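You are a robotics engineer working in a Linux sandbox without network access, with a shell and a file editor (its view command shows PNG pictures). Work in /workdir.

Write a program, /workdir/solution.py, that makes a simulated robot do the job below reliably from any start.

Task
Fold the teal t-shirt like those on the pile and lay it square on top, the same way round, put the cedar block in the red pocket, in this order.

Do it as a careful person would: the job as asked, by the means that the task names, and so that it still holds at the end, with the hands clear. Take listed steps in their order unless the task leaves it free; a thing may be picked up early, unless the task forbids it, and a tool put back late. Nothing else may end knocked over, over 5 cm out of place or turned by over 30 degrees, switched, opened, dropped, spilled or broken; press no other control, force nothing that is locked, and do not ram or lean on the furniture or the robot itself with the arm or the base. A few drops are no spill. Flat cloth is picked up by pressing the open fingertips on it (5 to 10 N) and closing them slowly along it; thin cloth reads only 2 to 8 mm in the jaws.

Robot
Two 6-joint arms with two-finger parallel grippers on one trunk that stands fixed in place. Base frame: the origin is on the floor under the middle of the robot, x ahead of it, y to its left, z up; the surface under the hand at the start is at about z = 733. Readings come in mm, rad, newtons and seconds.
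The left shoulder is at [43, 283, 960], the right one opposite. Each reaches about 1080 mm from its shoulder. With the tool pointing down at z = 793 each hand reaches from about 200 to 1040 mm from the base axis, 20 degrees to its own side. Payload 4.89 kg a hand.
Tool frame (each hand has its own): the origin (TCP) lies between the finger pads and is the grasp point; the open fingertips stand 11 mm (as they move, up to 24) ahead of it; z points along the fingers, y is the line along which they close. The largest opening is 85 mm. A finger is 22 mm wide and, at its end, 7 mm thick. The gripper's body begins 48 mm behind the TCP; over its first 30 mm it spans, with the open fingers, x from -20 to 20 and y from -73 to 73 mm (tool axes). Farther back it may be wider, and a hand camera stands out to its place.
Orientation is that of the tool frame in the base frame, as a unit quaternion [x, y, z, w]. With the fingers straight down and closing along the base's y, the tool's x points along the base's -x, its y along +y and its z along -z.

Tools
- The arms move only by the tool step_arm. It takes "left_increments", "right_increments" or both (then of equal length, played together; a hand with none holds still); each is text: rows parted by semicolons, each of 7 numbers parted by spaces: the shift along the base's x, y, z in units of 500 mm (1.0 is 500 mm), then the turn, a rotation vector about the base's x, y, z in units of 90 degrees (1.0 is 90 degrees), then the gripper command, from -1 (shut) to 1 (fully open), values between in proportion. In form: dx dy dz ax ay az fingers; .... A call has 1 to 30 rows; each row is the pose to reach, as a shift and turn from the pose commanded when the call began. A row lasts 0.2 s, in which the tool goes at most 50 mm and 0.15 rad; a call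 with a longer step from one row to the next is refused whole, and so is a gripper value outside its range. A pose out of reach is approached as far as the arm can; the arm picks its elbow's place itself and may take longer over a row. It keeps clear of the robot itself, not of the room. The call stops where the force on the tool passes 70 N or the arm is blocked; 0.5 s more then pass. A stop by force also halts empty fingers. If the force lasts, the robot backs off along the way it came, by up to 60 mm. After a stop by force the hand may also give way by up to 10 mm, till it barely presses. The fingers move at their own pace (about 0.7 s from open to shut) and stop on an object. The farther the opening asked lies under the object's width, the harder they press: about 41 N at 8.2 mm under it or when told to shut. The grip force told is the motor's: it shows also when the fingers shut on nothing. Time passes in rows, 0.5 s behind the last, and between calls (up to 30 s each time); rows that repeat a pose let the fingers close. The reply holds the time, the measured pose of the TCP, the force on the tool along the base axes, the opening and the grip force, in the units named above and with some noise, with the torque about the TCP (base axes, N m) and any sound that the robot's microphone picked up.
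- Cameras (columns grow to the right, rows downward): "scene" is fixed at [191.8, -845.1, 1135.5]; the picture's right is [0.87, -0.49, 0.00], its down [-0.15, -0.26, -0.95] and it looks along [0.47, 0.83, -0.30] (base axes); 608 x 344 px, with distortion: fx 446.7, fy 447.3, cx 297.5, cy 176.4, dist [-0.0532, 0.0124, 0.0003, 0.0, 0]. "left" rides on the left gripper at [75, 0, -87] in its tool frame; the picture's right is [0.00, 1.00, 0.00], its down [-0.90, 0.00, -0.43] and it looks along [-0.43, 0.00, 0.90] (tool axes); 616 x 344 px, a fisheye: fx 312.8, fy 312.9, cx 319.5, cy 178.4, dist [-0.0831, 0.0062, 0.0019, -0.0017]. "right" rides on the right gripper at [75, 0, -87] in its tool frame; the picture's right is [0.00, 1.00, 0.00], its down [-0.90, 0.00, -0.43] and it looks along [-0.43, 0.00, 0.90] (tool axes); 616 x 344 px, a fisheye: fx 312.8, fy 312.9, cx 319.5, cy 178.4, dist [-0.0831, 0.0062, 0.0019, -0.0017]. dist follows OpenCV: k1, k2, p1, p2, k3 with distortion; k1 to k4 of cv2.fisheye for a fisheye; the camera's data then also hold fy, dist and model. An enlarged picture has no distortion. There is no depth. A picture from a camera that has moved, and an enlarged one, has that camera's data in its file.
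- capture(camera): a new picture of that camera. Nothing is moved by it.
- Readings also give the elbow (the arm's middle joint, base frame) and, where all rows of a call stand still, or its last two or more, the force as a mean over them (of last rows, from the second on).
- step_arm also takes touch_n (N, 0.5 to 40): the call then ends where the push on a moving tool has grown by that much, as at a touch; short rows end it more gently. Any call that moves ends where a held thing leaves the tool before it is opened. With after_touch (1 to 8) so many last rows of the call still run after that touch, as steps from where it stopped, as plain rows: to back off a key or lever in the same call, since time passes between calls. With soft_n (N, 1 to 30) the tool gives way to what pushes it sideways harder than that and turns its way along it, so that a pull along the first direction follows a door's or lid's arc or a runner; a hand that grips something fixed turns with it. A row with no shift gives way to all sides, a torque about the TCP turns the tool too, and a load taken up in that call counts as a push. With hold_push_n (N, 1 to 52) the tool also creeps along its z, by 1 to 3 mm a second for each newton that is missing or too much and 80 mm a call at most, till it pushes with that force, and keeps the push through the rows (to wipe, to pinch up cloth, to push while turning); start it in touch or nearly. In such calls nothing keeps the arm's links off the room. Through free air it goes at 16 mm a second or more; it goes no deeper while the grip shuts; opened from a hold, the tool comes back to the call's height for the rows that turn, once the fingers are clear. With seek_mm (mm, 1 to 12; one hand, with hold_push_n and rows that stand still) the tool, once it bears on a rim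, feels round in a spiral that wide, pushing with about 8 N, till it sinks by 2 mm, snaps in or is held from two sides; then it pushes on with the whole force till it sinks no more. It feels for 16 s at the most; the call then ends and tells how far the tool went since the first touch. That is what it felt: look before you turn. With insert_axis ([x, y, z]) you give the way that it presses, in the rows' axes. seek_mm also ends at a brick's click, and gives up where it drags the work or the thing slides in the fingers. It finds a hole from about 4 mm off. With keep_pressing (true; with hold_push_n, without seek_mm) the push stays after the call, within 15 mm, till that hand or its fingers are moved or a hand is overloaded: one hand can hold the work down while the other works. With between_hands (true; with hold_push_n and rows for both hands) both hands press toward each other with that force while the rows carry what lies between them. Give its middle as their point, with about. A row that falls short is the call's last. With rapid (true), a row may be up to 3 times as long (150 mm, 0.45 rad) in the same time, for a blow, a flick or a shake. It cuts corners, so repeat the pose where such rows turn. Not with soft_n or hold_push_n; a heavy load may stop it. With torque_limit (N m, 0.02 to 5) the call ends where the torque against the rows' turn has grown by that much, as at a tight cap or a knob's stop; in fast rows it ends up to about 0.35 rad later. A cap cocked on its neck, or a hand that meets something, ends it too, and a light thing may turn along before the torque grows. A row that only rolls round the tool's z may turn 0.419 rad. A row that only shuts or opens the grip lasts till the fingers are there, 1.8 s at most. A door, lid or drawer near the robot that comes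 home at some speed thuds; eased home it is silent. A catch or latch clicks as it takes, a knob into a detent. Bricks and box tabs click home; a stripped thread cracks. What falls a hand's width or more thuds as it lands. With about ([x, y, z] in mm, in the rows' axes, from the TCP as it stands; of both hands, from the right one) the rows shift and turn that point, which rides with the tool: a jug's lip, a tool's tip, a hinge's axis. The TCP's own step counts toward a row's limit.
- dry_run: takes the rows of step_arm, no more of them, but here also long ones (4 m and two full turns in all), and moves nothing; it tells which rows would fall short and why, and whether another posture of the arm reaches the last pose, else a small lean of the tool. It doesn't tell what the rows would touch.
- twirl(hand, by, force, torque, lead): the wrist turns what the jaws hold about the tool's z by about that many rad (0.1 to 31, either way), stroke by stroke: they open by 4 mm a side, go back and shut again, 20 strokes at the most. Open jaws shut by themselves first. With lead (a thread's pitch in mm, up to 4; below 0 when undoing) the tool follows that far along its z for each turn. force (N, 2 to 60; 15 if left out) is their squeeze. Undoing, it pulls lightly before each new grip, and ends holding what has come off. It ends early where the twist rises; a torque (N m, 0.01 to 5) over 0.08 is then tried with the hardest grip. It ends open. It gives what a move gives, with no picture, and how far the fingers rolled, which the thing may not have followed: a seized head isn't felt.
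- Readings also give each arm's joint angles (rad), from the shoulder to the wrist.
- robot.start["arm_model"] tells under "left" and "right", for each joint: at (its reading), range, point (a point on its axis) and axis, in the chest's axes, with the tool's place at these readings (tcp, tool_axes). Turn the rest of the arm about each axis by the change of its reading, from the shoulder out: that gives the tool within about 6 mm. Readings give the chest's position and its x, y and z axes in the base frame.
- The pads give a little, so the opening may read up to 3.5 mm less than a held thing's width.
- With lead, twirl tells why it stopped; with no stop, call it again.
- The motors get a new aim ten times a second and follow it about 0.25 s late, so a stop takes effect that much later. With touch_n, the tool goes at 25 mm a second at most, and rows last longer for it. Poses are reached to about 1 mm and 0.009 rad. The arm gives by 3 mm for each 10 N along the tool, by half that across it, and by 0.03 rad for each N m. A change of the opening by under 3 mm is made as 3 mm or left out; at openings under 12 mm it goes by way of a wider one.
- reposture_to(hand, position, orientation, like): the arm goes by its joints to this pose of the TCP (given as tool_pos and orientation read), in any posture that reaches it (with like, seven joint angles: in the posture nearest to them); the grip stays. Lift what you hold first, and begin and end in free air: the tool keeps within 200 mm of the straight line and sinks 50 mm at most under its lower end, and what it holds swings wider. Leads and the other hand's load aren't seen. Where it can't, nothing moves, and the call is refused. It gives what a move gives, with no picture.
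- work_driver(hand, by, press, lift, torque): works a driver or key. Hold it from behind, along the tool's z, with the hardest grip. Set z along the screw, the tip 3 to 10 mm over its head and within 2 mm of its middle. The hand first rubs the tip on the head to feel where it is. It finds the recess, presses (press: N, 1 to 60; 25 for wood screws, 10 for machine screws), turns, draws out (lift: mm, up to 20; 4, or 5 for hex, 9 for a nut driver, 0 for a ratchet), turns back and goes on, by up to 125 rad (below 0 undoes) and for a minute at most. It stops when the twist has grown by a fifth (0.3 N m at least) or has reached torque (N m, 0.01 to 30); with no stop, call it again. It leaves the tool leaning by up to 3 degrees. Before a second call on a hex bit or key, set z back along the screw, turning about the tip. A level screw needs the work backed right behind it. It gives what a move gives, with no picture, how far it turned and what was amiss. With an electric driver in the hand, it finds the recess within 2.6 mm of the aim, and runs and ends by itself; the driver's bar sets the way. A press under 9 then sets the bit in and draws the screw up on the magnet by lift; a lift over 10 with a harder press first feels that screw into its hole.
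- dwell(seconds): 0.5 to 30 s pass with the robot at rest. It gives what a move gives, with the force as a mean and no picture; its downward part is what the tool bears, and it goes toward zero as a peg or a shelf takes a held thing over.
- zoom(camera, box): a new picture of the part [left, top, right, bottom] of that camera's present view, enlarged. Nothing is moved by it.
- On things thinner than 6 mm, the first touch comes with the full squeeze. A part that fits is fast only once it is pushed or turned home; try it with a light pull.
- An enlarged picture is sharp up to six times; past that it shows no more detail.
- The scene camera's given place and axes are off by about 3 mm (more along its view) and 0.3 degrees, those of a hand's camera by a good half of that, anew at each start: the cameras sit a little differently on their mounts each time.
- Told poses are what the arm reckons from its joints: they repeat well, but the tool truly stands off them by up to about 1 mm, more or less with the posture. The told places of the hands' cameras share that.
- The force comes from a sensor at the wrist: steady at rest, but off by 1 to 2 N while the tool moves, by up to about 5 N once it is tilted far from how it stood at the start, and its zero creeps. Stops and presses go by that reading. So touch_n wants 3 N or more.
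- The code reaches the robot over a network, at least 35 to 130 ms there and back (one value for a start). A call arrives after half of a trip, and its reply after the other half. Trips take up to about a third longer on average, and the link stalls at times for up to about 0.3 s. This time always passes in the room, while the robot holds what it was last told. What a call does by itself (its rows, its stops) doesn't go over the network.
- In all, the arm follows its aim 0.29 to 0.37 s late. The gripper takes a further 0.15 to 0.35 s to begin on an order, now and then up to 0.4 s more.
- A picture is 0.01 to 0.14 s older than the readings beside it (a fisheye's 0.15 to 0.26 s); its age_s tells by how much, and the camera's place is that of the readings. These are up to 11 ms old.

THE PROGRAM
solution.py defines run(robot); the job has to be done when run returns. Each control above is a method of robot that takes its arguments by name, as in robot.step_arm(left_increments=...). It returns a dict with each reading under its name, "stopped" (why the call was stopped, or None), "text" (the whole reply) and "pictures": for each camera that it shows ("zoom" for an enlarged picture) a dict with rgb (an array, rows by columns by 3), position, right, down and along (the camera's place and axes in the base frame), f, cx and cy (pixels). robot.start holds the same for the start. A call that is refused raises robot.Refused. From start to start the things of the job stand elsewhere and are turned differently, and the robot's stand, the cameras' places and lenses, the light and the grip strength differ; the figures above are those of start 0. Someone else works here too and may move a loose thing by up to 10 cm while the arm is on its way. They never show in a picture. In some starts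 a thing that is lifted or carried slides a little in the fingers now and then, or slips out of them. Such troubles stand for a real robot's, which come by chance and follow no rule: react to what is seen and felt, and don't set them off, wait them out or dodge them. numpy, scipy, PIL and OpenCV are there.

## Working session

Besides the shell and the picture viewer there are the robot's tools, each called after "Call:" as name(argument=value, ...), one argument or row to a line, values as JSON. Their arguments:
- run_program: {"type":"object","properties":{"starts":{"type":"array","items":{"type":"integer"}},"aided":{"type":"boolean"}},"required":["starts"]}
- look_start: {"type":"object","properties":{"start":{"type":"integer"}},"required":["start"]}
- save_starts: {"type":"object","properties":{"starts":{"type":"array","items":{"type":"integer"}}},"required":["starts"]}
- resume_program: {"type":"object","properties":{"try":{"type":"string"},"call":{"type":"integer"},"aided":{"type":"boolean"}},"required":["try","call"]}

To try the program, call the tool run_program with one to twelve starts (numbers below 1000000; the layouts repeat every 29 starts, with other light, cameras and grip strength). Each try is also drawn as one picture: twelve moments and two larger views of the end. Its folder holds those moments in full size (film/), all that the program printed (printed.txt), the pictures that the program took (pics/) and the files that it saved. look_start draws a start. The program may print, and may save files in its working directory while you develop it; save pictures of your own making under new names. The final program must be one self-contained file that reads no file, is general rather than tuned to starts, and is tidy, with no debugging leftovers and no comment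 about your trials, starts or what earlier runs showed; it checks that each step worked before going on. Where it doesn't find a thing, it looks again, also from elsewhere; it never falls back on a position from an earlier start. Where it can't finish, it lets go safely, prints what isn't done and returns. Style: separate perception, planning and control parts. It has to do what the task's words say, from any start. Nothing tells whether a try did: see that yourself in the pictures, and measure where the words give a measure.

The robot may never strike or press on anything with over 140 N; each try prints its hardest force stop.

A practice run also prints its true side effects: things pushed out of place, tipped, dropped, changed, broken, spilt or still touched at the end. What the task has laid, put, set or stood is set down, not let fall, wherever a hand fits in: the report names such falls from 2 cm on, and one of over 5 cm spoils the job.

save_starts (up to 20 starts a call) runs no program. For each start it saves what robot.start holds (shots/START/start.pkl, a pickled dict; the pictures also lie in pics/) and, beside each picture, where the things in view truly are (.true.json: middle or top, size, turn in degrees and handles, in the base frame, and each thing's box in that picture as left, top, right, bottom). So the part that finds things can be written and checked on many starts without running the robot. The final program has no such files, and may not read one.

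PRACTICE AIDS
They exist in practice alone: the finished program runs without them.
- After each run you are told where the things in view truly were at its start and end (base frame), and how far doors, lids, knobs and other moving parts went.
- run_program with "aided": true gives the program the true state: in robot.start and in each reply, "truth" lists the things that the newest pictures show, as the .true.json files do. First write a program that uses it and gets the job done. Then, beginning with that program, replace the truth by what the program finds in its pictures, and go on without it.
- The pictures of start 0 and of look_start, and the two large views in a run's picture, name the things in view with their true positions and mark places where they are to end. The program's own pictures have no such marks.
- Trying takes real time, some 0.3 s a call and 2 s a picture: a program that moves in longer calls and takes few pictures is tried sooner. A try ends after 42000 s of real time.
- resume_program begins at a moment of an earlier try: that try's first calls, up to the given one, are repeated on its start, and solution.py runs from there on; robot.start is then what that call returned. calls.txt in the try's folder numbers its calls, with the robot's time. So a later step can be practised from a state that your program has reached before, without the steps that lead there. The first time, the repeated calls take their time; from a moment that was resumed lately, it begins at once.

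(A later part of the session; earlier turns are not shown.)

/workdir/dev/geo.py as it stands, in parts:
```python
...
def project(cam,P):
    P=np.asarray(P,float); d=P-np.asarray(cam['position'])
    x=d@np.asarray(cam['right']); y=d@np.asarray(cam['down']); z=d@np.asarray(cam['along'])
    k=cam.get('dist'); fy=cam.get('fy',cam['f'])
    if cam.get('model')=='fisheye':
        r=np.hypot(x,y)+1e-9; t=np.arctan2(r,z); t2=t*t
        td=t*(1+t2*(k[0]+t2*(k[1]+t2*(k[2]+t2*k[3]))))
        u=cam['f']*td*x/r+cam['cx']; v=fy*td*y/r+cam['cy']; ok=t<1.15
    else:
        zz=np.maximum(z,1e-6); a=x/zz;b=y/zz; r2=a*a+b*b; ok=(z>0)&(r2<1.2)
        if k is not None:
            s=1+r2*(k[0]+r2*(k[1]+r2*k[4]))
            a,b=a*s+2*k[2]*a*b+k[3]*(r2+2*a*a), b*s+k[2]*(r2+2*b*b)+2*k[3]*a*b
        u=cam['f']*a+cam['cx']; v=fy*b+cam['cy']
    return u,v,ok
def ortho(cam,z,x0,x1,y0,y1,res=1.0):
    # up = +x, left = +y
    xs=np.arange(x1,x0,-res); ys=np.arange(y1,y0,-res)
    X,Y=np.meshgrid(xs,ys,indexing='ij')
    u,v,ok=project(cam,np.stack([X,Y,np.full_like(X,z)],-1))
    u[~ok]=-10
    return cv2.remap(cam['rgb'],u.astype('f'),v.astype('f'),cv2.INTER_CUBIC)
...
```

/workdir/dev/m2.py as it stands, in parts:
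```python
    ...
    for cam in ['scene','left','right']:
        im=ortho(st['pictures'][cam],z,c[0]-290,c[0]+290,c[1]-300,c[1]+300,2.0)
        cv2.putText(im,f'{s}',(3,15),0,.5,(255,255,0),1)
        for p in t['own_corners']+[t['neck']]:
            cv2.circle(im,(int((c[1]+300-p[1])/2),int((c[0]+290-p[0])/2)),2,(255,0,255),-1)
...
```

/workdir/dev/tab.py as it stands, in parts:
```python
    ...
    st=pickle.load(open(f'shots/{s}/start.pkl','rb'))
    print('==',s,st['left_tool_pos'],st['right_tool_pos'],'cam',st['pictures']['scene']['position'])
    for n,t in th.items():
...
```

View /workdir/dev/v.jpg

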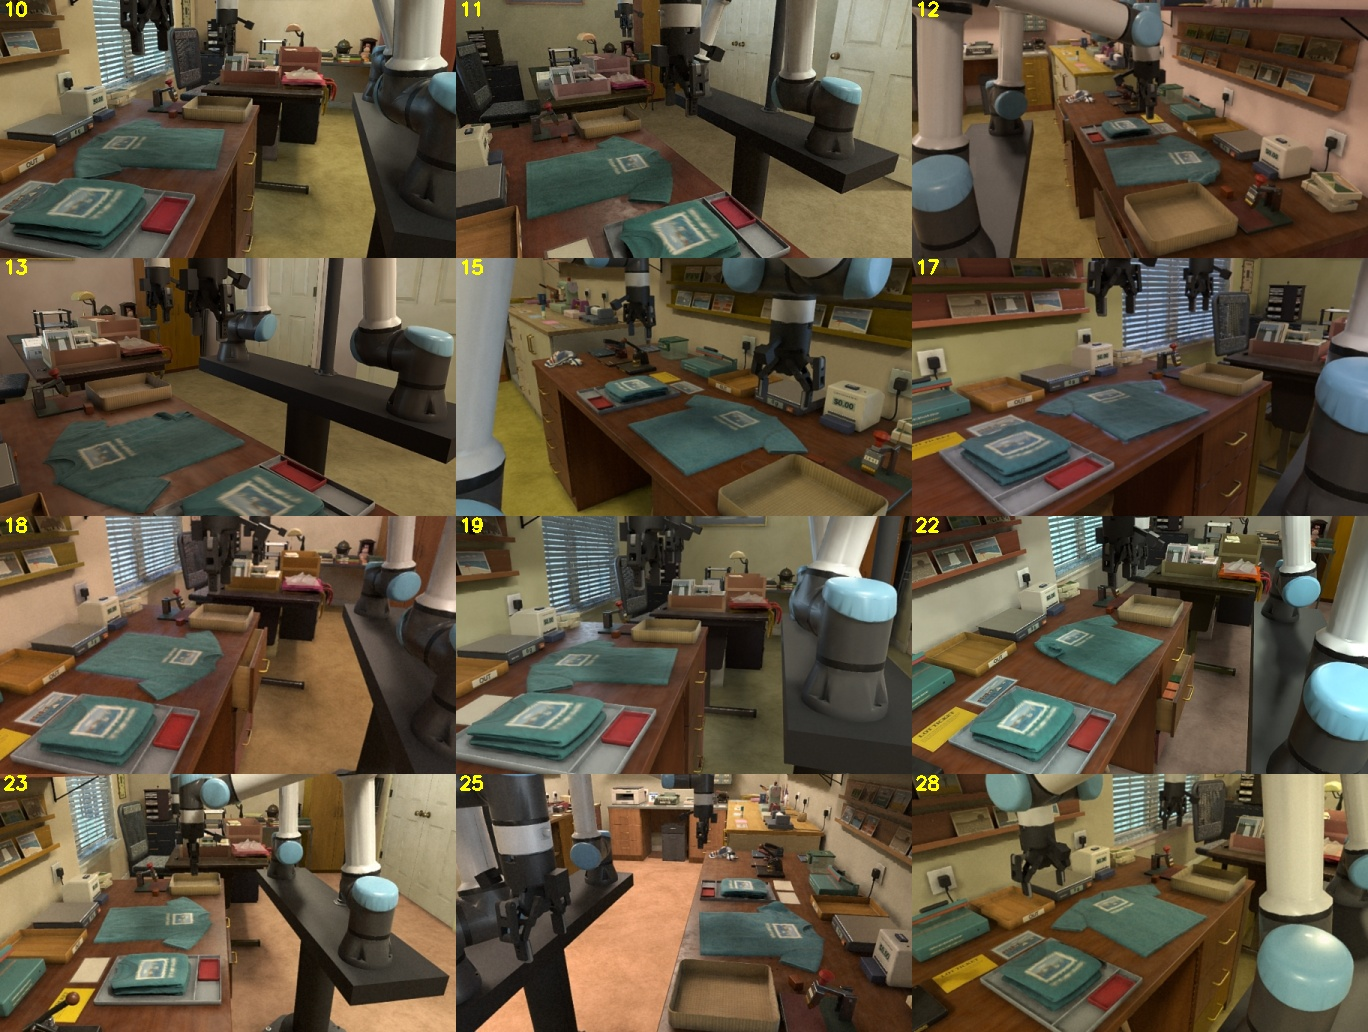

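```bash
cd /workdir; cat > dev/lib.py <<'E'
import numpy as np, cv2, time, json, pickle
from scipy.spatial.transform import Rotation as Rot, Slerp
from geo import *
A=np.array
DOWN=Rot.from_quat([0,1,0,0])
def yawed(deg): return Rot.from_euler('z',deg,degrees=True)*DOWN
def unit(v): v=np.asarray(v,float); return v/np.linalg.norm(v)
def g_of(mm): return float(np.clip(mm/42.5-1,-1,1))
LOG=None
def log(*a):
    global LOG
    if LOG is None: LOG=open('log.txt','w')
    print(*a,file=LOG,flush=True)
class Arms:
    def __init__(s,robot):
        s.robot=robot; s.r=robot.start; s.n=0; s.shots=[]
        if 'left_tool_pos' not in s.r: s.r=robot.dwell(seconds=0.5)
        s.gap={h:(0 if s.r[h+'_grasp_force']>5 else s.r[h+'_finger_gap']) for h in('left','right')}
    def pos(s,h): return A(s.r[h+'_tool_pos'],float)
    def rot(s,h): return Rot.from_quat(s.r[h+'_orientation'])
    def rows(s,plan,**kw):
        n=len(next(iter(plan.values())))
        for i in range(0,n,30):
            args={}
            for h,rows in plan.items():
                p0,r0=s.pos(h),s.rot(h); out=[]
                for p,r,g in rows[i:i+30]:
                    v=np.r_[(p-p0)/500,(r*r0.inv()).as_rotvec()/(np.pi/2),g_of(g)]
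                    out.append(' '.join('%.5f'%x for x in v)); s.gap[h]=g
                args[h+'_increments']=';'.join(out)
            s.r=s.robot.step_arm(**args,**kw); s.n+=1
            if s.r['stopped']:
                if 'touch_n' not in kw: log('STOP',s.r['stopped'])
                break
        return s.r
    def path(s,way,step=30,turn=0.12,**kw):
        """way: list of {hand:(pos,rot,gap)}"""
        hs=sorted({h for w in way for h in w})
        cur={h:(s.pos(h),s.rot(h),s.gap[h]) for h in hs}; plan={h:[] for h in hs}
        for w in way:
            nxt={}
            for h in hs:
                t=tuple(w.get(h,()))+(None,)*3
                nxt[h]=(cur[h][0] if t[0] is None else A(t[0],float),cur[h][1] if t[1] is None else t[1],cur[h][2] if t[2] is None else t[2])
            n=max(max(np.linalg.norm(nxt[h][0]-cur[h][0])/step,(nxt[h][1]*cur[h][1].inv()).magnitude()/turn) for h in hs)
            n=max(1,int(np.ceil(n)),w.get('n',0))
            for h in hs:
                rv=(nxt[h][1]*cur[h][1].inv()).as_rotvec()
                for k in range(1,n+1):
                    f=k/n; plan[h].append((cur[h][0]+f*(nxt[h][0]-cur[h][0]),Rot.from_rotvec(f*rv)*cur[h][1],cur[h][2]+f*(nxt[h][2]-cur[h][2])))
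            cur=nxt
        return s.rows(plan,**kw)
    def move(s,step=40,**w): return s.path([w],step=step)
    def st(s,tag=''):
        r=s.r
        log(tag,'t%.1f'%r['t'],*['| %s %s F%s gap %.1f gf %.0f'%(h[0],r[h+'_tool_pos'],r[h+'_ft_force'],r[h+'_finger_gap'],r[h+'_grasp_force']) for h in('left','right')],r['stopped'] or '')
    def touch(s,h,depth=30,n=5):
        p=s.pos(h); return s.path([{h:(p-[0,0,depth],)}],step=4,touch_n=n)
    def pinch(s,h,force=7,rows=6):
        p,r,g=s.pos(h),s.rot(h),s.gap[h]
        pl=[(p,r,g)]*2+[(p,r,g*(1-k/rows)) for k in range(1,rows+1)]+[(p,r,0)]*3
        return s.rows({h:pl},hold_push_n=force)
    def shot(s,cam='scene',at=None,size=400,tag=''):
        if at is not None:
            c=s.robot.start['pictures']['scene'] if 'scene' in s.robot.start.get('pictures',{}) else None
            if c is None:
                if not hasattr(s,'sc'): s.sc=s.robot.capture(camera='scene')['pictures']['scene']
                c=s.sc
            u,v,_=project(c,at); w=c['f']*size/np.linalg.norm(A(at)-c['position'])
            H,W=c['rgb'].shape[:2]; w=min(w,W/2-1); hh=min(w*.75,H/2-1); u=np.clip(u,w,W-w); v=np.clip(v,hh,H-hh)
            r=s.robot.zoom(camera='scene',box=[int(u-w),int(v-hh),int(u+w),int(v+hh)]); p=r['pictures']['zoom']
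        else:
            r=s.robot.capture(camera=cam); p=r['pictures'][cam]
        s.add(p['rgb'],tag); s.truth=r.get('truth'); return p
    def add(s,rgb,tag=''):
        h,w=rgb.shape[:2]; f=min(480/w,360/h)
        a=cv2.resize(rgb,(int(w*f),int(h*f)),interpolation=cv2.INTER_AREA); t=np.zeros((360,480,3),np.uint8); t[:a.shape[0],:a.shape[1]]=a
        cv2.putText(t,'%d %s'%(len(s.shots),tag),(3,15),0,.5,(255,255,0),1); s.shots.append(t)
        sh=s.shots+[t*0]*(-len(s.shots)%3)
        for k in range(0,len(sh),9):
            cv2.imwrite('sheet%d.jpg'%(k//9),np.vstack([np.hstack(sh[i:i+3]) for i in range(k,min(k+9,len(sh)),3)])[:,:,::-1])
def thing(tr,name):
    c=[t for t in tr if t['name']==name]
    return max(c,key=lambda t:t.get('centre',[0,0,0])[2]) if c else None
class ShirtFrame:
    """origin hem middle; u toward the collar, v to the left of u"""
    def __init__(s,t):
        oc=A(t['own_corners']); s.o=(oc[0]+oc[1])[:2]/2; s.u=unit(A(t['neck'])[:2]-s.o); s.v=A([-s.u[1],s.u[0]])
    def __call__(s,a,b,z): return np.r_[s.o+a*s.u+b*s.v,z]
E
sed -i 's/hs=sorted({h for w in way for h in w})/hs=sorted({h for w in way for h in w if h!="n"})/' dev/lib.py
cat > solution.py <<'E'
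import sys; sys.path.insert(0,'/workdir/dev')
from lib import *
def run(robot):
    a=Arms(robot); tr=robot.start['truth']; S=ShirtFrame(thing(tr,'teal t-shirt')); Z=thing(tr,'cedar block')['foot_top_z'][0]
    C=S(230,0,Z+150)
    pile=A(thing(tr,'folded teal t-shirt')['centre'])
    a.move(left=(pile+[-60,0,200],DOWN),right=(S(300,0,Z+400),DOWN))
    a.shot('left',tag='pile'); a.shot('right')
    P={'left':S(415,-93,Z+45),'right':S(415,93,Z+45)}
    a.path([{h:(P[h]+[0,0,100],DOWN,30) for h in P},{h:(P[h],) for h in P}]); a.st()
    for h in P:
        a.touch(h); a.st('touch'); a.pinch(h); a.st('pinch'); log(a.r['text'][-400:])
    a.shot('left',tag='pinched')
    a.move(step=15,**{h:(a.pos(h)+[0,0,60],) for h in P}); a.st(); a.shot(at=C,size=330); a.shot('left')
    for k in range(3):
        a.move(step=20,**{h:(a.pos(h)+[60,0,150],) for h in P}); a.st(); a.shot(at=C+[0,0,80],size=400)
    log(thing(a.truth,'teal t-shirt'))
    # lay it down moving toward the robot
    a.move(step=20,**{h:(a.pos(h)+[150,0,-50],) for h in P}); a.st()
    a.move(step=20,**{h:(np.r_[a.pos(h)[:2]+[-400,0],Z+30],) for h in P}); a.st()
    a.path([{h:(None,None,40) for h in P}|{'n':4},{h:(a.pos(h)+[0,0,200],) for h in P}]); a.shot(at=C,size=330)
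    log(thing(a.truth,'teal t-shirt'))
E
```

```text
(no output)
```

Call:
run_program(
  starts=[11],
  aided=true,
)

```text
start 11: the program ran to its end; ended at 66 s after 23 calls; force stops 0; side effects: fair tee on the floor; picture: runs/005_start11/film.png
truly, at the start (base frame, mm): teal t-shirt middle [728.0, 108.0, 740.0], its own corners (two of the hem, then the upper outer ends) [[959.0, -59.0, 739.0], [960.0, 274.0, 740.0], [614.0, 361.0, 740.0], [613.0, -144.0, 740.0]], the middle of its top edge [525.0, 109.0, 739.0], 100% lying open; cedar block middle [813.0, -212.0, 751.0], turned 177.0 degrees; red pocket top [500.0, 484.0, 742.0], turned -92.0 degrees; folded teal t-shirt middle [674.0, 515.0, 771.0]; folded teal t-shirt middle [668.0, 521.0, 751.0]; keeping tray middle [635.0, 520.0, 745.0], turned -92.0 degrees; sleeved postcard middle [880.0, 475.0, 738.0], turned 93.0 degrees; lot ticket middle [876.0, 645.0, 738.0], turned -90.0 degrees; library seal press lever middle [794.0, 823.0, 870.0], turned to -0.0 degrees (shut 0.0, open 26.0)
truly, at the end (base frame, mm): teal t-shirt middle [455.0, 110.0, 24.0], its own corners (two of the hem, then the upper outer ends) [[428.0, 56.0, 63.0], [432.0, 292.0, 32.0], [520.0, 295.0, 9.0], [436.0, -131.0, 12.0]], the middle of its top edge [471.0, 67.0, 9.0], 34% lying open; cedar block middle [813.0, -212.0, 751.0], turned 177.0 degrees; red pocket top [500.0, 484.0, 742.0], turned -92.0 degrees
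truly, parts that move: library seal press lever turns from 0 (shut) to 26 (open) degrees: -0 at the start, -0 to -0 on the way, -0 at the end; library seal press seal die slides from 0 (shut) to 16 (open) mm: -0 at the start, -0 to -0 on the way, -0 at the end; desk right top drawer slides from 0 (shut) to 360 (open) mm: 0 at the start, 0 to 0 on the way, 0 at the end; numbering press knob turns from 0 (shut) to 18 (open) degrees: -0 at the start, -0 to -0 on the way, -0 at the end
```

```bash
cd /workdir; d=$(ls -d runs/* | tail -1); cut -c1-420 $d/log.txt; cp $d/sheet0.jpg dev/v.jpg
```

```text
 t8.7 | l [544.3, 201.7, 782.0] F[0.5, -0.8, 0.1] gap 30.0 gf 0 | r [544.9, 15.7, 782.6] F[0.1, 0.1, 0.1] gap 30.0 gf 0 
touch t10.8 | l [544.6, 201.4, 763.4] F[-0.2, 0.1, 1.5] gap 30.0 gf 0 | r [544.7, 15.7, 782.7] F[-0.2, 0.1, 0.1] gap 30.0 gf 0 stopped in row 7 (left hand): the force on the tool changed by as much as was asked; the commanded pose now lies on the row's line, as far along as the tool got
pinch t24.5 | l [544.7, 200.9, 763.7] F[0.7, -0.6, 7.4] gap 2.0 gf 85 | r [544.7, 15.6, 782.7] F[-0.2, 0.0, 0.0] gap 30.0 gf 0 
right_mean force: [0.0, -0.16, 0.17]
right_moment: [-0.01, -0.03, 0.01]
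right_finger_gap: 30.0
right_grasp_force: 0.2
right_joint angles: [0.524, 0.649, 0.0, 1.693, 2.344, 1.569, 0.524]
right_elbow: [278.9, -285.0, 1298.0]
left joints allow a turn about the tool's z of: [3.142, -2.793]
chest position: [-0.1, -0.2, 959.9]
chest axes: [[1.0, 0.0, 0.0001], [0.0, 1.0, 0.0001], [-0.0001, -0.0001, 1.0]]
touch t26.6 | l [544.7, 200.7, 764.0] F[0.1, -0.5, 1.8] gap 2.0 gf 85 | r [544.9, 15.7, 763.0] F[-0.2, -0.7, 2.1] gap 30.0 gf 0 stopped in row 8 (right hand): the force on the tool changed by as much as was asked; the commanded pose now lies on the row's line, as far along as the tool got
pinch t44.4 | l [544.5, 200.5, 764.1] F[-0.1, -1.1, 1.6] gap 2.0 gf 85 | r [545.3, 16.3, 763.7] F[0.4, 0.3, 7.0] gap 3.1 gf 16 
 0.3, 7.0]
right_mean force: [0.06, 0.47, 6.85]
right_moment: [0.14, 0.08, 0.0]
right_finger_gap: 3.1
right_grasp_force: 16.4
right_joint angles: [0.524, 0.682, 0.0, 1.7, 2.384, 1.567, 0.524]
right_elbow: [289.0, -280.0, 1290.1]
right joints allow a turn about the tool's z of: [2.443, -3.491]
chest position: [-0.1, -0.1, 959.9]
chest axes: [[1.0, 0.0, 0.0002], [0.0, 1.0, 0.0], [-0.0002, 0.0, 1.0]]
 t46.0 | l [544.6, 200.8, 823.9] F[0.1, -1.1, -0.8] gap 2.0 gf 85 | r [544.8, 16.0, 820.5] F[0.2, 0.8, -0.1] gap 3.1 gf 16 
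 t48.8 | l [604.3, 200.5, 973.8] F[0.3, -1.3, -0.3] gap 2.0 gf 85 | r [604.2, 15.8, 970.4] F[0.3, 0.8, 0.0] gap 3.1 gf 16 
 t51.4 | l [664.8, 201.0, 1123.3] F[0.4, -1.1, 0.1] gap 2.0 gf 85 | r [664.9, 15.9, 1119.8] F[0.2, 0.4, -0.4] gap 3.1 gf 16 
 t53.5 | l [704.4, 200.6, 1222.8] F[-0.2, -1.3, -1.2] gap 2.0 gf 85 | r [696.9, 15.4, 1202.7] F[0.8, 1.3, -0.5] gap 3.1 gf 16 
{'name': 'teal t-shirt', 'centre': [728.0, 117.0, 1023.0], 'corners': [[776.0, 5.0, 833.0], [782.0, 243.0, 910.0], [682.0, 228.0, 1036.0], [686.0, -48.0, 1042.0]], 'top_z': 1211.0, 'own_corners': [[782.0, 12.0, 800.0], [790.0, 227.0, 809.0], [671.0, 192.0, 1046.0], [693.0, 30.0, 1046.0]], 'lies_open': 0.16, 'neck': [682.0, 115.0, 1189.0]}
 t54.5 | l [723.5, 201.0, 1216.9] F[-0.7, -2.0, -0.8] gap 2.0 gf 85 | r [700.9, 14.7, 1200.5] F[1.0, 1.5, -0.1] gap 3.1 gf 16 
 t62.2 | l [322.6, 201.6, 767.1] F[0.0, -1.4, 0.2] gap 2.0 gf 84 | r [301.3, 15.0, 767.0] F[1.1, 1.7, 0.2] gap 3.1 gf 16 
{'name': 'teal t-shirt', 'centre': [455.0, 110.0, 24.0], 'corners': [[448.0, -136.0, 13.0], [552.0, 285.0, 17.0], [415.0, 293.0, 15.0], [436.0, -131.0, 12.0]], 'top_z': 77.0, 'own_corners': [[428.0, 56.0, 63.0], [432.0, 292.0, 32.0], [520.0, 295.0, 9.0], [436.0, -131.0, 12.0]], 'lies_open': 0.34, 'neck': [471.0, 67.0, 9.0]}
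```

View /workdir/dev/v.jpg

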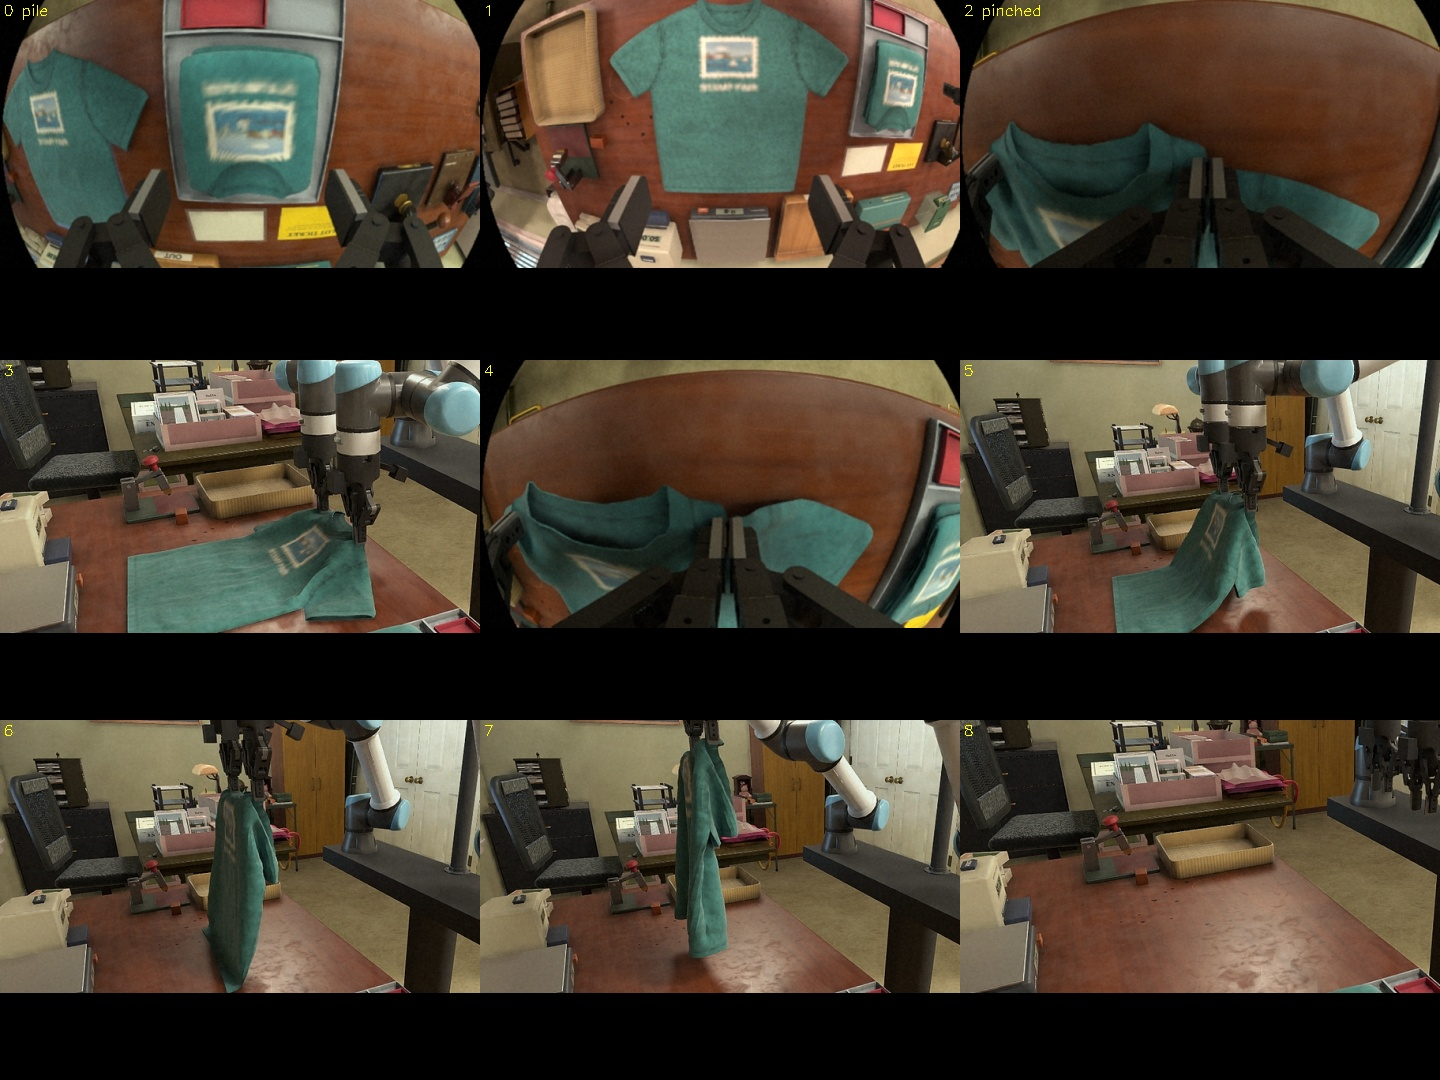

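```bash
cd /workdir; which gcc cc g++ clang tcc rustc go; python3 -c "import numba" ; cat runs/005_start11/calls.txt | tr '\n' ';'; ls -l --time-style=full-iso runs/005_start11/pics/*.png | awk '{print $7,$9}' | cut -c1-8,19- | tr '\n' ' '
cat >> dev/lib.py <<'E'
def links(h,p,R):
    """shoulder, elbow(2), wrist1, wrist2, wrist3, tcp and the stretch (max 817)"""
    sg=1 if h=='left' else -1
    B=A([60,420*sg,960.]); z=R.apply([0,0,1]); w3=A(p)-242*z; d=(w3-B)[:2]; r=np.linalg.norm(d)
    th=np.arctan2(d[1],d[0])+sg*np.arcsin(min(1,134/r))
    f=A([np.cos(th),np.sin(th),0]); l=A([-f[1],f[0],0]); a5=unit(np.cross(z,l))
    w2=w3-100*a5; w1=w2+sg*127*l; q=w1+sg*7*l-B; D=np.linalg.norm(q); Dc=min(D,816.9)
    el=np.arctan2(q[2],q@f)+np.arccos((425**2+Dc**2-392**2)/(2*425*Dc))
    e=B+425*(np.cos(el)*f+[0,0,np.sin(el)])
    return [B-sg*138*l,e-sg*138*l,e-sg*7*l,w1,w2,w3,A(p)-110*z,A(p,float)],D
def clearance(pl,Rl,pr,Rr):
    rad=[60,60,48,45,45,45,35]; out=[]
    for h,p,R in(('left',pl,Rl),('right',pr,Rr)):
        L,_=links(h,p,R); t=np.linspace(0,1,9)[:,None]
        P=np.vstack([a+(b-a)*t for a,b in zip(L,L[1:])]+[[p+R.apply([80,0,-95])]]); out.append((P,np.r_[np.repeat(rad,9),30]))
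    return (np.linalg.norm(out[0][0][:,None]-out[1][0][None],axis=2)-out[0][1][:,None]-out[1][1][None]).min()
def lean(R,toward,deg):
    """fingers swing toward the horizontal direction"""
    t=unit(np.r_[A(toward,float)[:2],0]); return Rot.from_rotvec(np.cross([0,0,-1],t)*np.radians(deg))*R
E
cat > dev/t.py <<'E'
import sys; sys.path.insert(0,'dev')
from lib import *
print(links('left',[708.6,205.7,972.1],DOWN))
print(links('right',[696.9,15.4,1202.7],DOWN)[1])
for d in (0,15,30,45,55):
    o=[]
    for h,y in (('right',-200),('right',0),('right',100),('right',200)):
        o.append(max(x for x in range(400,1200,5) if links(h,[x,y,760],lean(DOWN,[1,0],d))[1]<808))
    print(d,o)
for y in(-100,0,100,200,290): print(y,[int(clearance(A([900,y,760]),DOWN,A([480,y-dy,760]),DOWN)) for dy in (0,100,200)])
E
python3 dev/t.py
```

```text
1 4.5 s step_arm;2 4.6 s capture;3 4.7 s capture;4 8.7 s step_arm;5 10.8 s step_arm;6 24.5 s step_arm;7 26.6 s step_arm;8 44.4 s step_arm;9 44.4 s capture;10 46.0 s step_arm;11 46.1 s zoom;12 46.2 s capture;13 48.8 s step_arm;14 48.9 s zoom;15 51.4 s step_arm;16 51.5 s zoom;17 53.5 s step_arm;18 53.6 s zoom;19 54.5 s step_arm;20 61.3 s step_arm;21 62.2 s step_arm;22 65.8 s step_arm;23 65.8 s zoom;00:00:00 runs/005_start11/pics/000_left.png 00:00:00 runs/005_start11/pics/000_right.png 00:00:00 runs/005_start11/pics/000_scene.png 00:00:00 runs/005_start11/pics/002_left.png 00:00:00 runs/005_start11/pics/003_right.png 00:00:00 runs/005_start11/pics/012_left.png 00:00:00 runs/005_start11/pics/014_zoom.png 00:00:00 runs/005_start11/pics/015_left.png 00:00:00 runs/005_start11/pics/017_zoom.png 00:00:00 runs/005_start11/pics/020_zoom.png 00:00:00 runs/005_start11/pics/022_zoom.png 00:00:00 runs/005_start11/pics/028_zoom.png ([array([ 43.25192774, 283.02006689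, 960.        ]), array([ 239.16914598,  259.06593249, 1336.38762339]), array([ 255.06767835,  389.09760813, 1336.38762339]), array([ 624.75225989,  343.89752704, 1214.1       ]), array([ 609.3391789 ,  217.83628424, 1214.1       ]), array([ 708.6,  205.7, 1214.1]), array([ 708.6,  205.7, 1082.1]), array([708.6, 205.7, 972.1])], np.float64(623.902645808247))
818.6805025877879
0 [945, 870, 815, 735]
15 [1010, 935, 875, 795]
30 [1055, 980, 920, 840]
45 [1085, 1010, 950, 870]
55 [1090, 1015, 950, 870]
-100 [133, 228, 313]
0 [61, 157, 255]
100 [34, 117, 209]
200 [40, 94, 175]
290 [37, 76, 143]which: no gcc in (/usr/local/sbin:/usr/local/bin:/usr/sbin:/usr/bin:/sbin:/bin)
which: no cc in (/usr/local/sbin:/usr/local/bin:/usr/sbin:/usr/bin:/sbin:/bin)
which: no g++ in (/usr/local/sbin:/usr/local/bin:/usr/sbin:/usr/bin:/sbin:/bin)
which: no clang in (/usr/local/sbin:/usr/local/bin:/usr/sbin:/usr/bin:/sbin:/bin)
which: no tcc in (/usr/local/sbin:/usr/local/bin:/usr/sbin:/usr/bin:/sbin:/bin)
which: no rustc in (/usr/local/sbin:/usr/local/bin:/usr/sbin:/usr/bin:/sbin:/bin)
which: no go in (/usr/local/sbin:/usr/local/bin:/usr/sbin:/usr/bin:/sbin:/bin)
Traceback (most recent call last):
  File "<string>", line 1, in <module>
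    import numba
ModuleNotFoundError: No module named 'numba'
```

```bash
cd /workdir; python3 - <<'E'
s=open('dev/lib.py').read()
s=s.replace("log(tag,'t%.1f'%r['t'],","log(tag,'t%.1f w%.0f c%d'%(r['t'],time.time()-T0,s.n),").replace("LOG=None\ndef","LOG=None; T0=time.time()\nimport os,re\nSTART=int((re.findall(r'start(\\d+)',os.getcwd()) or [0])[-1])\nH2=('left','right')\ndef")
s=s.replace("s.add(p['rgb'],tag); s.truth","s.n+=1; s.add(p['rgb'],tag); s.truth")
s=s.replace("*['| %s %s F%s gap %.1f gf %.0f'%(h[0],r[h+'_tool_pos'],r[h+'_ft_force'],r[h+'_finger_gap'],r[h+'_grasp_force']) for h in('left','right')],r['stopped'] or '')",
 "*['| %d %d %.1f Fz%.1f g%.1f/%.0f'%(*r[h+'_tool_pos'],r[h+'_ft_force'][2],r[h+'_finger_gap'],r[h+'_grasp_force']) for h in('left','right')],(r['stopped'] or '')[:50])")
s=s.replace("t=np.zeros((360,480,3),np.uint8)","t=np.zeros((300,480,3),np.uint8)").replace("f=min(480/w,360/h)","f=min(480/w,300/h)").replace("hh=min(w*.75","hh=min(w*.625")
s+='''
def reachable(h,p,R,toward=(1,0),lim=800):
    for d in range(0,56,5):
        Q=lean(R,toward,d)
        if links(h,p,Q)[1]<lim: break
    return Q
def shirt_log(tr,tag=''):
    t=thing(tr,'teal t-shirt')
    if t: log(tag,str({k:v for k,v in t.items() if k in('centre','own_corners','neck','top_z','corners')}).replace('.0',''))
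    return t
def topview(a,h,c,Z,tag='',span=320,height=400):
    a.move(**{h:(A([c[0]-110,c[1],Z+height]),DOWN,85)}); p=a.robot.capture(camera=h); a.n+=1; a.truth=p.get('truth'); p=p['pictures'][h]
    a.add(ortho(p,Z+5,c[0]-span*.8,c[0]+span*.8,c[1]-span*1.28,c[1]+span*1.28,span*1.6/300),tag); return p
'''
open('dev/lib.py','w').write(s)
E
cat > solution.py <<'E'
import sys; sys.path.insert(0,'/workdir/dev')
from lib import *
def run(robot):
    V=START//29; log('wall',time.time()%10000)
    a=Arms(robot); tr=robot.start['truth']; T=thing(tr,'teal t-shirt'); S=ShirtFrame(T); Z=thing(tr,'cedar block')['foot_top_z'][0]
    C=S(225,0,Z+100); E=C[0]-280; yc=C[1]
    gap=[30,30,45,30][V]
    P={'left':S(420,90,Z+36),'right':S(18,90,Z+36)}
    R={h:reachable(h,P[h],DOWN) for h in P}
    a.path([{h:(P[h]+[0,0,100],R[h],gap) for h in P},{h:(P[h],) for h in P}],step=45); a.st()
    if V==1:
        a.rows({h:[(a.pos(h),R[h],gap)]*5 for h in P},hold_push_n=7); a.st('press')
        a.rows({h:[(a.pos(h),R[h],0)]*2 for h in P},hold_push_n=7); a.st('shut')
    else:
        for h in P: a.touch(h,20,4); a.st('touch')
        a.path([{h:(a.pos(h)-[0,0,2],) for h in P}]); a.st('press')
        if V==2: a.rows({h:[(a.pos(h)+[0,0,k*.5-1.5],R[h],gap*(1-k/4)) for k in(1,2,3,4)]+[(a.pos(h)+[0,0,.6],R[h],0)] for h in P})
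        else: a.rows({h:[(a.pos(h)-[0,0,1],R[h],0)] for h in P})
        a.st('shut')
    p0={h:a.pos(h) for h in P}; mid=(p0['left']+p0['right'])/2; half=(p0['left']-p0['right'])/2; half[2]=0; half*=1+4/400
    def both(m,ang,ln=0):
        Q=Rot.from_euler('z',ang,degrees=True); o={}
        for h,sg in(('left',1),('right',-1)):
            p=A(m,float)+sg*Q.apply(half); o[h]=(p,reachable(h,p,Q*DOWN))
        return o
    a.path([both(mid+[0,5,60],0),both(mid+[-30,60,200],0)],step=30); a.st(); a.shot(at=C,size=380)
    x0=E-20 if V<3 else E+400
    a.path([both([mid[0]-60,yc,Z+24+330],-20),both([(mid[0]+x0)/2-30,yc,Z+24+380],-55),both([x0,yc,Z+24+380],-90)],step=30); a.st(); a.shot(at=C+[0,0,100],size=400)
    if V<3:
        a.path([both([x0+200,yc,Z+24+170],-90)],step=25); a.shot(at=C,size=380)
        a.path([both([E+330,yc,Z+24+40],-90),both([E+370,yc,Z+24+10],-90)],step=25)
    else:
        a.path([both([x0-200,yc,Z+24+170],-90)],step=25); a.shot(at=C,size=380)
        a.path([both([E+70,yc,Z+24+40],-90),both([E+30,yc,Z+24+10],-90)],step=25)
    a.st(); a.shot(at=C-[0,0,100],size=300)
    a.path([{h:(None,None,30) for h in P}]);a.path([{h:(a.pos(h)+[0,0,80],) for h in P},{'left':([500,yc+330,Z+300],),'right':([550,yc-150,Z+300],)}]); a.st()
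    topview(a,'right',C,Z); shirt_log(a.truth); a.shot(at=C-[0,0,100],size=300); a.st()
E
```

```text
(no output)
```

Call:
run_program(
  starts=[11,40,69,98],
  aided=true,
)

```text
start 11: the program ran to its end; ended at 36 s after 18 calls; force stops 0; side effects: none; picture: runs/006_start11/film.png
truly, at the start (base frame, mm): teal t-shirt middle [728.0, 108.0, 740.0], its own corners (two of the hem, then the upper outer ends) [[959.0, -59.0, 739.0], [960.0, 274.0, 740.0], [614.0, 361.0, 740.0], [613.0, -144.0, 740.0]], the middle of its top edge [525.0, 109.0, 739.0], 100% lying open; cedar block middle [813.0, -212.0, 751.0], turned 177.0 degrees; red pocket top [500.0, 484.0, 742.0], turned -92.0 degrees; folded teal t-shirt middle [674.0, 515.0, 771.0]; folded teal t-shirt middle [668.0, 521.0, 751.0]; keeping tray middle [635.0, 520.0, 745.0], turned -92.0 degrees; sleeved postcard middle [880.0, 475.0, 738.0], turned 93.0 degrees; lot ticket middle [876.0, 645.0, 738.0], turned -90.0 degrees; library seal press lever middle [794.0, 823.0, 870.0], turned to -0.0 degrees (shut 0.0, open 26.0)
truly, at the end (base frame, mm): teal t-shirt middle [712.0, 126.0, 742.0], its own corners (two of the hem, then the upper outer ends) [[763.0, -105.0, 745.0], [586.0, -104.0, 739.0], [500.0, 242.0, 742.0], [671.0, 243.0, 745.0]], the middle of its top edge [750.0, 324.0, 739.0], 76% lying open; cedar block middle [813.0, -212.0, 751.0], turned 177.0 degrees; red pocket top [500.0, 484.0, 742.0], turned -92.0 degrees; folded teal t-shirt middle [674.0, 515.0, 771.0]; keeping tray middle [635.0, 520.0, 745.0], turned -92.0 degrees; folded teal t-shirt middle [668.0, 521.0, 751.0]
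truly, parts that move: library seal press lever turns from 0 (shut) to 26 (open) degrees: -0 at the start, -0 to -0 on the way, -0 at the end; postal scale tare key slides from 0 (shut) to 3 (open) mm: -0 at the start, -0 to -0 on the way, -0 at the end; postage printer print key slides from 0 (shut) to 3 (open) mm: -0 at the start, -0 to -0 on the way, -0 at the end; desk right top drawer slides from 0 (shut) to 360 (open) mm: 0 at the start, 0 to 0 on the way, 0 at the end; numbering press knob turns from 0 (shut) to 18 (open) degrees: -0 at the start, -0 to -0 on the way, -0 at the end

start 40: the program ran to its end; ended at 32 s after 16 calls; force stops 0; side effects: none; picture: runs/006_start40/film.png
truly, at the start (base frame, mm): teal t-shirt middle [728.0, 108.0, 740.0], its own corners (two of the hem, then the upper outer ends) [[959.0, -59.0, 739.0], [960.0, 274.0, 740.0], [614.0, 361.0, 740.0], [612.0, -144.0, 740.0]], the middle of its top edge [525.0, 109.0, 739.0], 100% lying open; cedar block middle [813.0, -212.0, 751.0], turned 177.0 degrees; red pocket top [500.0, 484.0, 742.0], turned -92.0 degrees; shallow basket middle [620.0, -298.0, 762.0], turned -89.0 degrees; folded teal t-shirt middle [674.0, 515.0, 771.0]; keeping tray middle [635.0, 520.0, 745.0], turned -92.0 degrees; folded teal t-shirt middle [668.0, 521.0, 751.0]; numbering press knob middle [846.0, -326.0, 813.0], turned to -0.0 degrees (shut 0.0, open 18.0); numbering press middle [850.0, -326.0, 780.0], turned -88.0 degrees; desk right top drawer middle [647.0, -165.0, 584.0], slid to 0.0 (shut 0.0, open 360.0); sleeved postcard middle [880.0, 475.0, 738.0], turned 93.0 degrees
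truly, at the end (base frame, mm): teal t-shirt middle [714.0, 128.0, 742.0], its own corners (two of the hem, then the upper outer ends) [[760.0, -102.0, 749.0], [601.0, -105.0, 739.0], [502.0, 236.0, 742.0], [670.0, 247.0, 748.0]], the middle of its top edge [749.0, 326.0, 739.0], 74% lying open; cedar block middle [813.0, -212.0, 751.0], turned 177.0 degrees; red pocket top [500.0, 484.0, 742.0], turned -92.0 degrees; folded teal t-shirt middle [674.0, 515.0, 771.0]; keeping tray middle [635.0, 520.0, 745.0], turned -92.0 degrees; folded teal t-shirt middle [668.0, 521.0, 751.0]
truly, parts that move: numbering press knob turns from 0 (shut) to 18 (open) degrees: -0 at the start, -0 to -0 on the way, -0 at the end; desk right top drawer slides from 0 (shut) to 360 (open) mm: 0 at the start, 0 to 0 on the way, 0 at the end; postal scale tare key slides from 0 (shut) to 3 (open) mm: -0 at the start, -0 to -0 on the way, -0 at the end; postage printer print key slides from 0 (shut) to 3 (open) mm: -0 at the start, -0 to -0 on the way, -0 at the end

start 69: the program ran to its end; ended at 45 s after 18 calls; force stops 0; side effects: none; picture: runs/006_start69/film.png
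truly, at the start (base frame, mm): teal t-shirt middle [728.0, 108.0, 740.0], its own corners (two of the hem, then the upper outer ends) [[959.0, -59.0, 739.0], [960.0, 274.0, 740.0], [614.0, 361.0, 740.0], [612.0, -144.0, 740.0]], the middle of its top edge [525.0, 109.0, 739.0], 100% lying open; cedar block middle [813.0, -212.0, 751.0], turned 177.0 degrees; red pocket top [500.0, 484.0, 742.0], turned -92.0 degrees; folded teal t-shirt middle [674.0, 515.0, 771.0]; folded teal t-shirt middle [668.0, 521.0, 751.0]; keeping tray middle [635.0, 520.0, 745.0], turned -92.0 degrees; sleeved postcard middle [880.0, 475.0, 738.0], turned 93.0 degrees; lot ticket middle [876.0, 645.0, 738.0], turned -90.0 degrees
truly, at the end (base frame, mm): teal t-shirt middle [722.0, 124.0, 742.0], its own corners (two of the hem, then the upper outer ends) [[767.0, -102.0, 745.0], [603.0, -108.0, 739.0], [514.0, 232.0, 743.0], [680.0, 241.0, 749.0]], the middle of its top edge [752.0, 322.0, 739.0], 75% lying open; cedar block middle [813.0, -212.0, 751.0], turned 177.0 degrees; red pocket top [500.0, 484.0, 742.0], turned -92.0 degrees; folded teal t-shirt middle [674.0, 515.0, 771.0]; keeping tray middle [635.0, 520.0, 745.0], turned -92.0 degrees; folded teal t-shirt middle [668.0, 521.0, 751.0]
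truly, parts that move: postal scale tare key slides from 0 (shut) to 3 (open) mm: -0 at the start, -0 to -0 on the way, -0 at the end; postage printer print key slides from 0 (shut) to 3 (open) mm: -0 at the start, -0 to -0 on the way, -0 at the end; desk right top drawer slides from 0 (shut) to 360 (open) mm: 0 at the start, 0 to 0 on the way, 0 at the end; numbering press knob turns from 0 (shut) to 18 (open) degrees: -0 at the start, -0 to -0 on the way, -0 at the end

start 98: the program ran to its end; ended at 30 s after 18 calls; force stops 0; side effects: none; picture: runs/006_start98/film.png
truly, at the start (base frame, mm): teal t-shirt middle [728.0, 108.0, 740.0], its own corners (two of the hem, then the upper outer ends) [[959.0, -59.0, 739.0], [960.0, 274.0, 740.0], [614.0, 361.0, 740.0], [613.0, -144.0, 740.0]], the middle of its top edge [525.0, 109.0, 739.0], 100% lying open; cedar block middle [813.0, -212.0, 751.0], turned 177.0 degrees; red pocket top [500.0, 484.0, 742.0], turned -92.0 degrees; folded teal t-shirt middle [674.0, 515.0, 771.0]; folded teal t-shirt middle [668.0, 521.0, 751.0]; keeping tray middle [635.0, 520.0, 745.0], turned -92.0 degrees; shallow basket middle [620.0, -298.0, 762.0], turned -89.0 degrees; sleeved postcard middle [880.0, 475.0, 738.0], turned 93.0 degrees; numbering press knob middle [846.0, -326.0, 813.0], turned to -0.0 degrees (shut 0.0, open 18.0)
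truly, at the end (base frame, mm): teal t-shirt middle [595.0, 127.0, 743.0], its own corners (two of the hem, then the upper outer ends) [[533.0, -104.0, 739.0], [717.0, -106.0, 746.0], [816.0, 238.0, 745.0], [615.0, 238.0, 739.0]], the middle of its top edge [565.0, 326.0, 739.0], 78% lying open; cedar block middle [813.0, -212.0, 751.0], turned 177.0 degrees; red pocket top [500.0, 484.0, 742.0], turned -92.0 degrees; folded teal t-shirt middle [674.0, 515.0, 771.0]; keeping tray middle [635.0, 520.0, 745.0], turned -92.0 degrees; folded teal t-shirt middle [668.0, 521.0, 751.0]
truly, parts that move: numbering press knob turns from 0 (shut) to 18 (open) degrees: -0 at the start, -0 to -0 on the way, -0 at the end; postal scale tare key slides from 0 (shut) to 3 (open) mm: -0 at the start, -0 to -0 on the way, -0 at the end; postage printer print key slides from 0 (shut) to 3 (open) mm: -0 at the start, -0 to -0 on the way, -0 at the end; desk right top drawer slides from 0 (shut) to 360 (open) mm: 0 at the start, 0 to 0 on the way, 0 at the end; desk right second drawer slides from 0 (shut) to 360 (open) mm: 0 at the start, 0 to 0 on the way, 0 at the end
```

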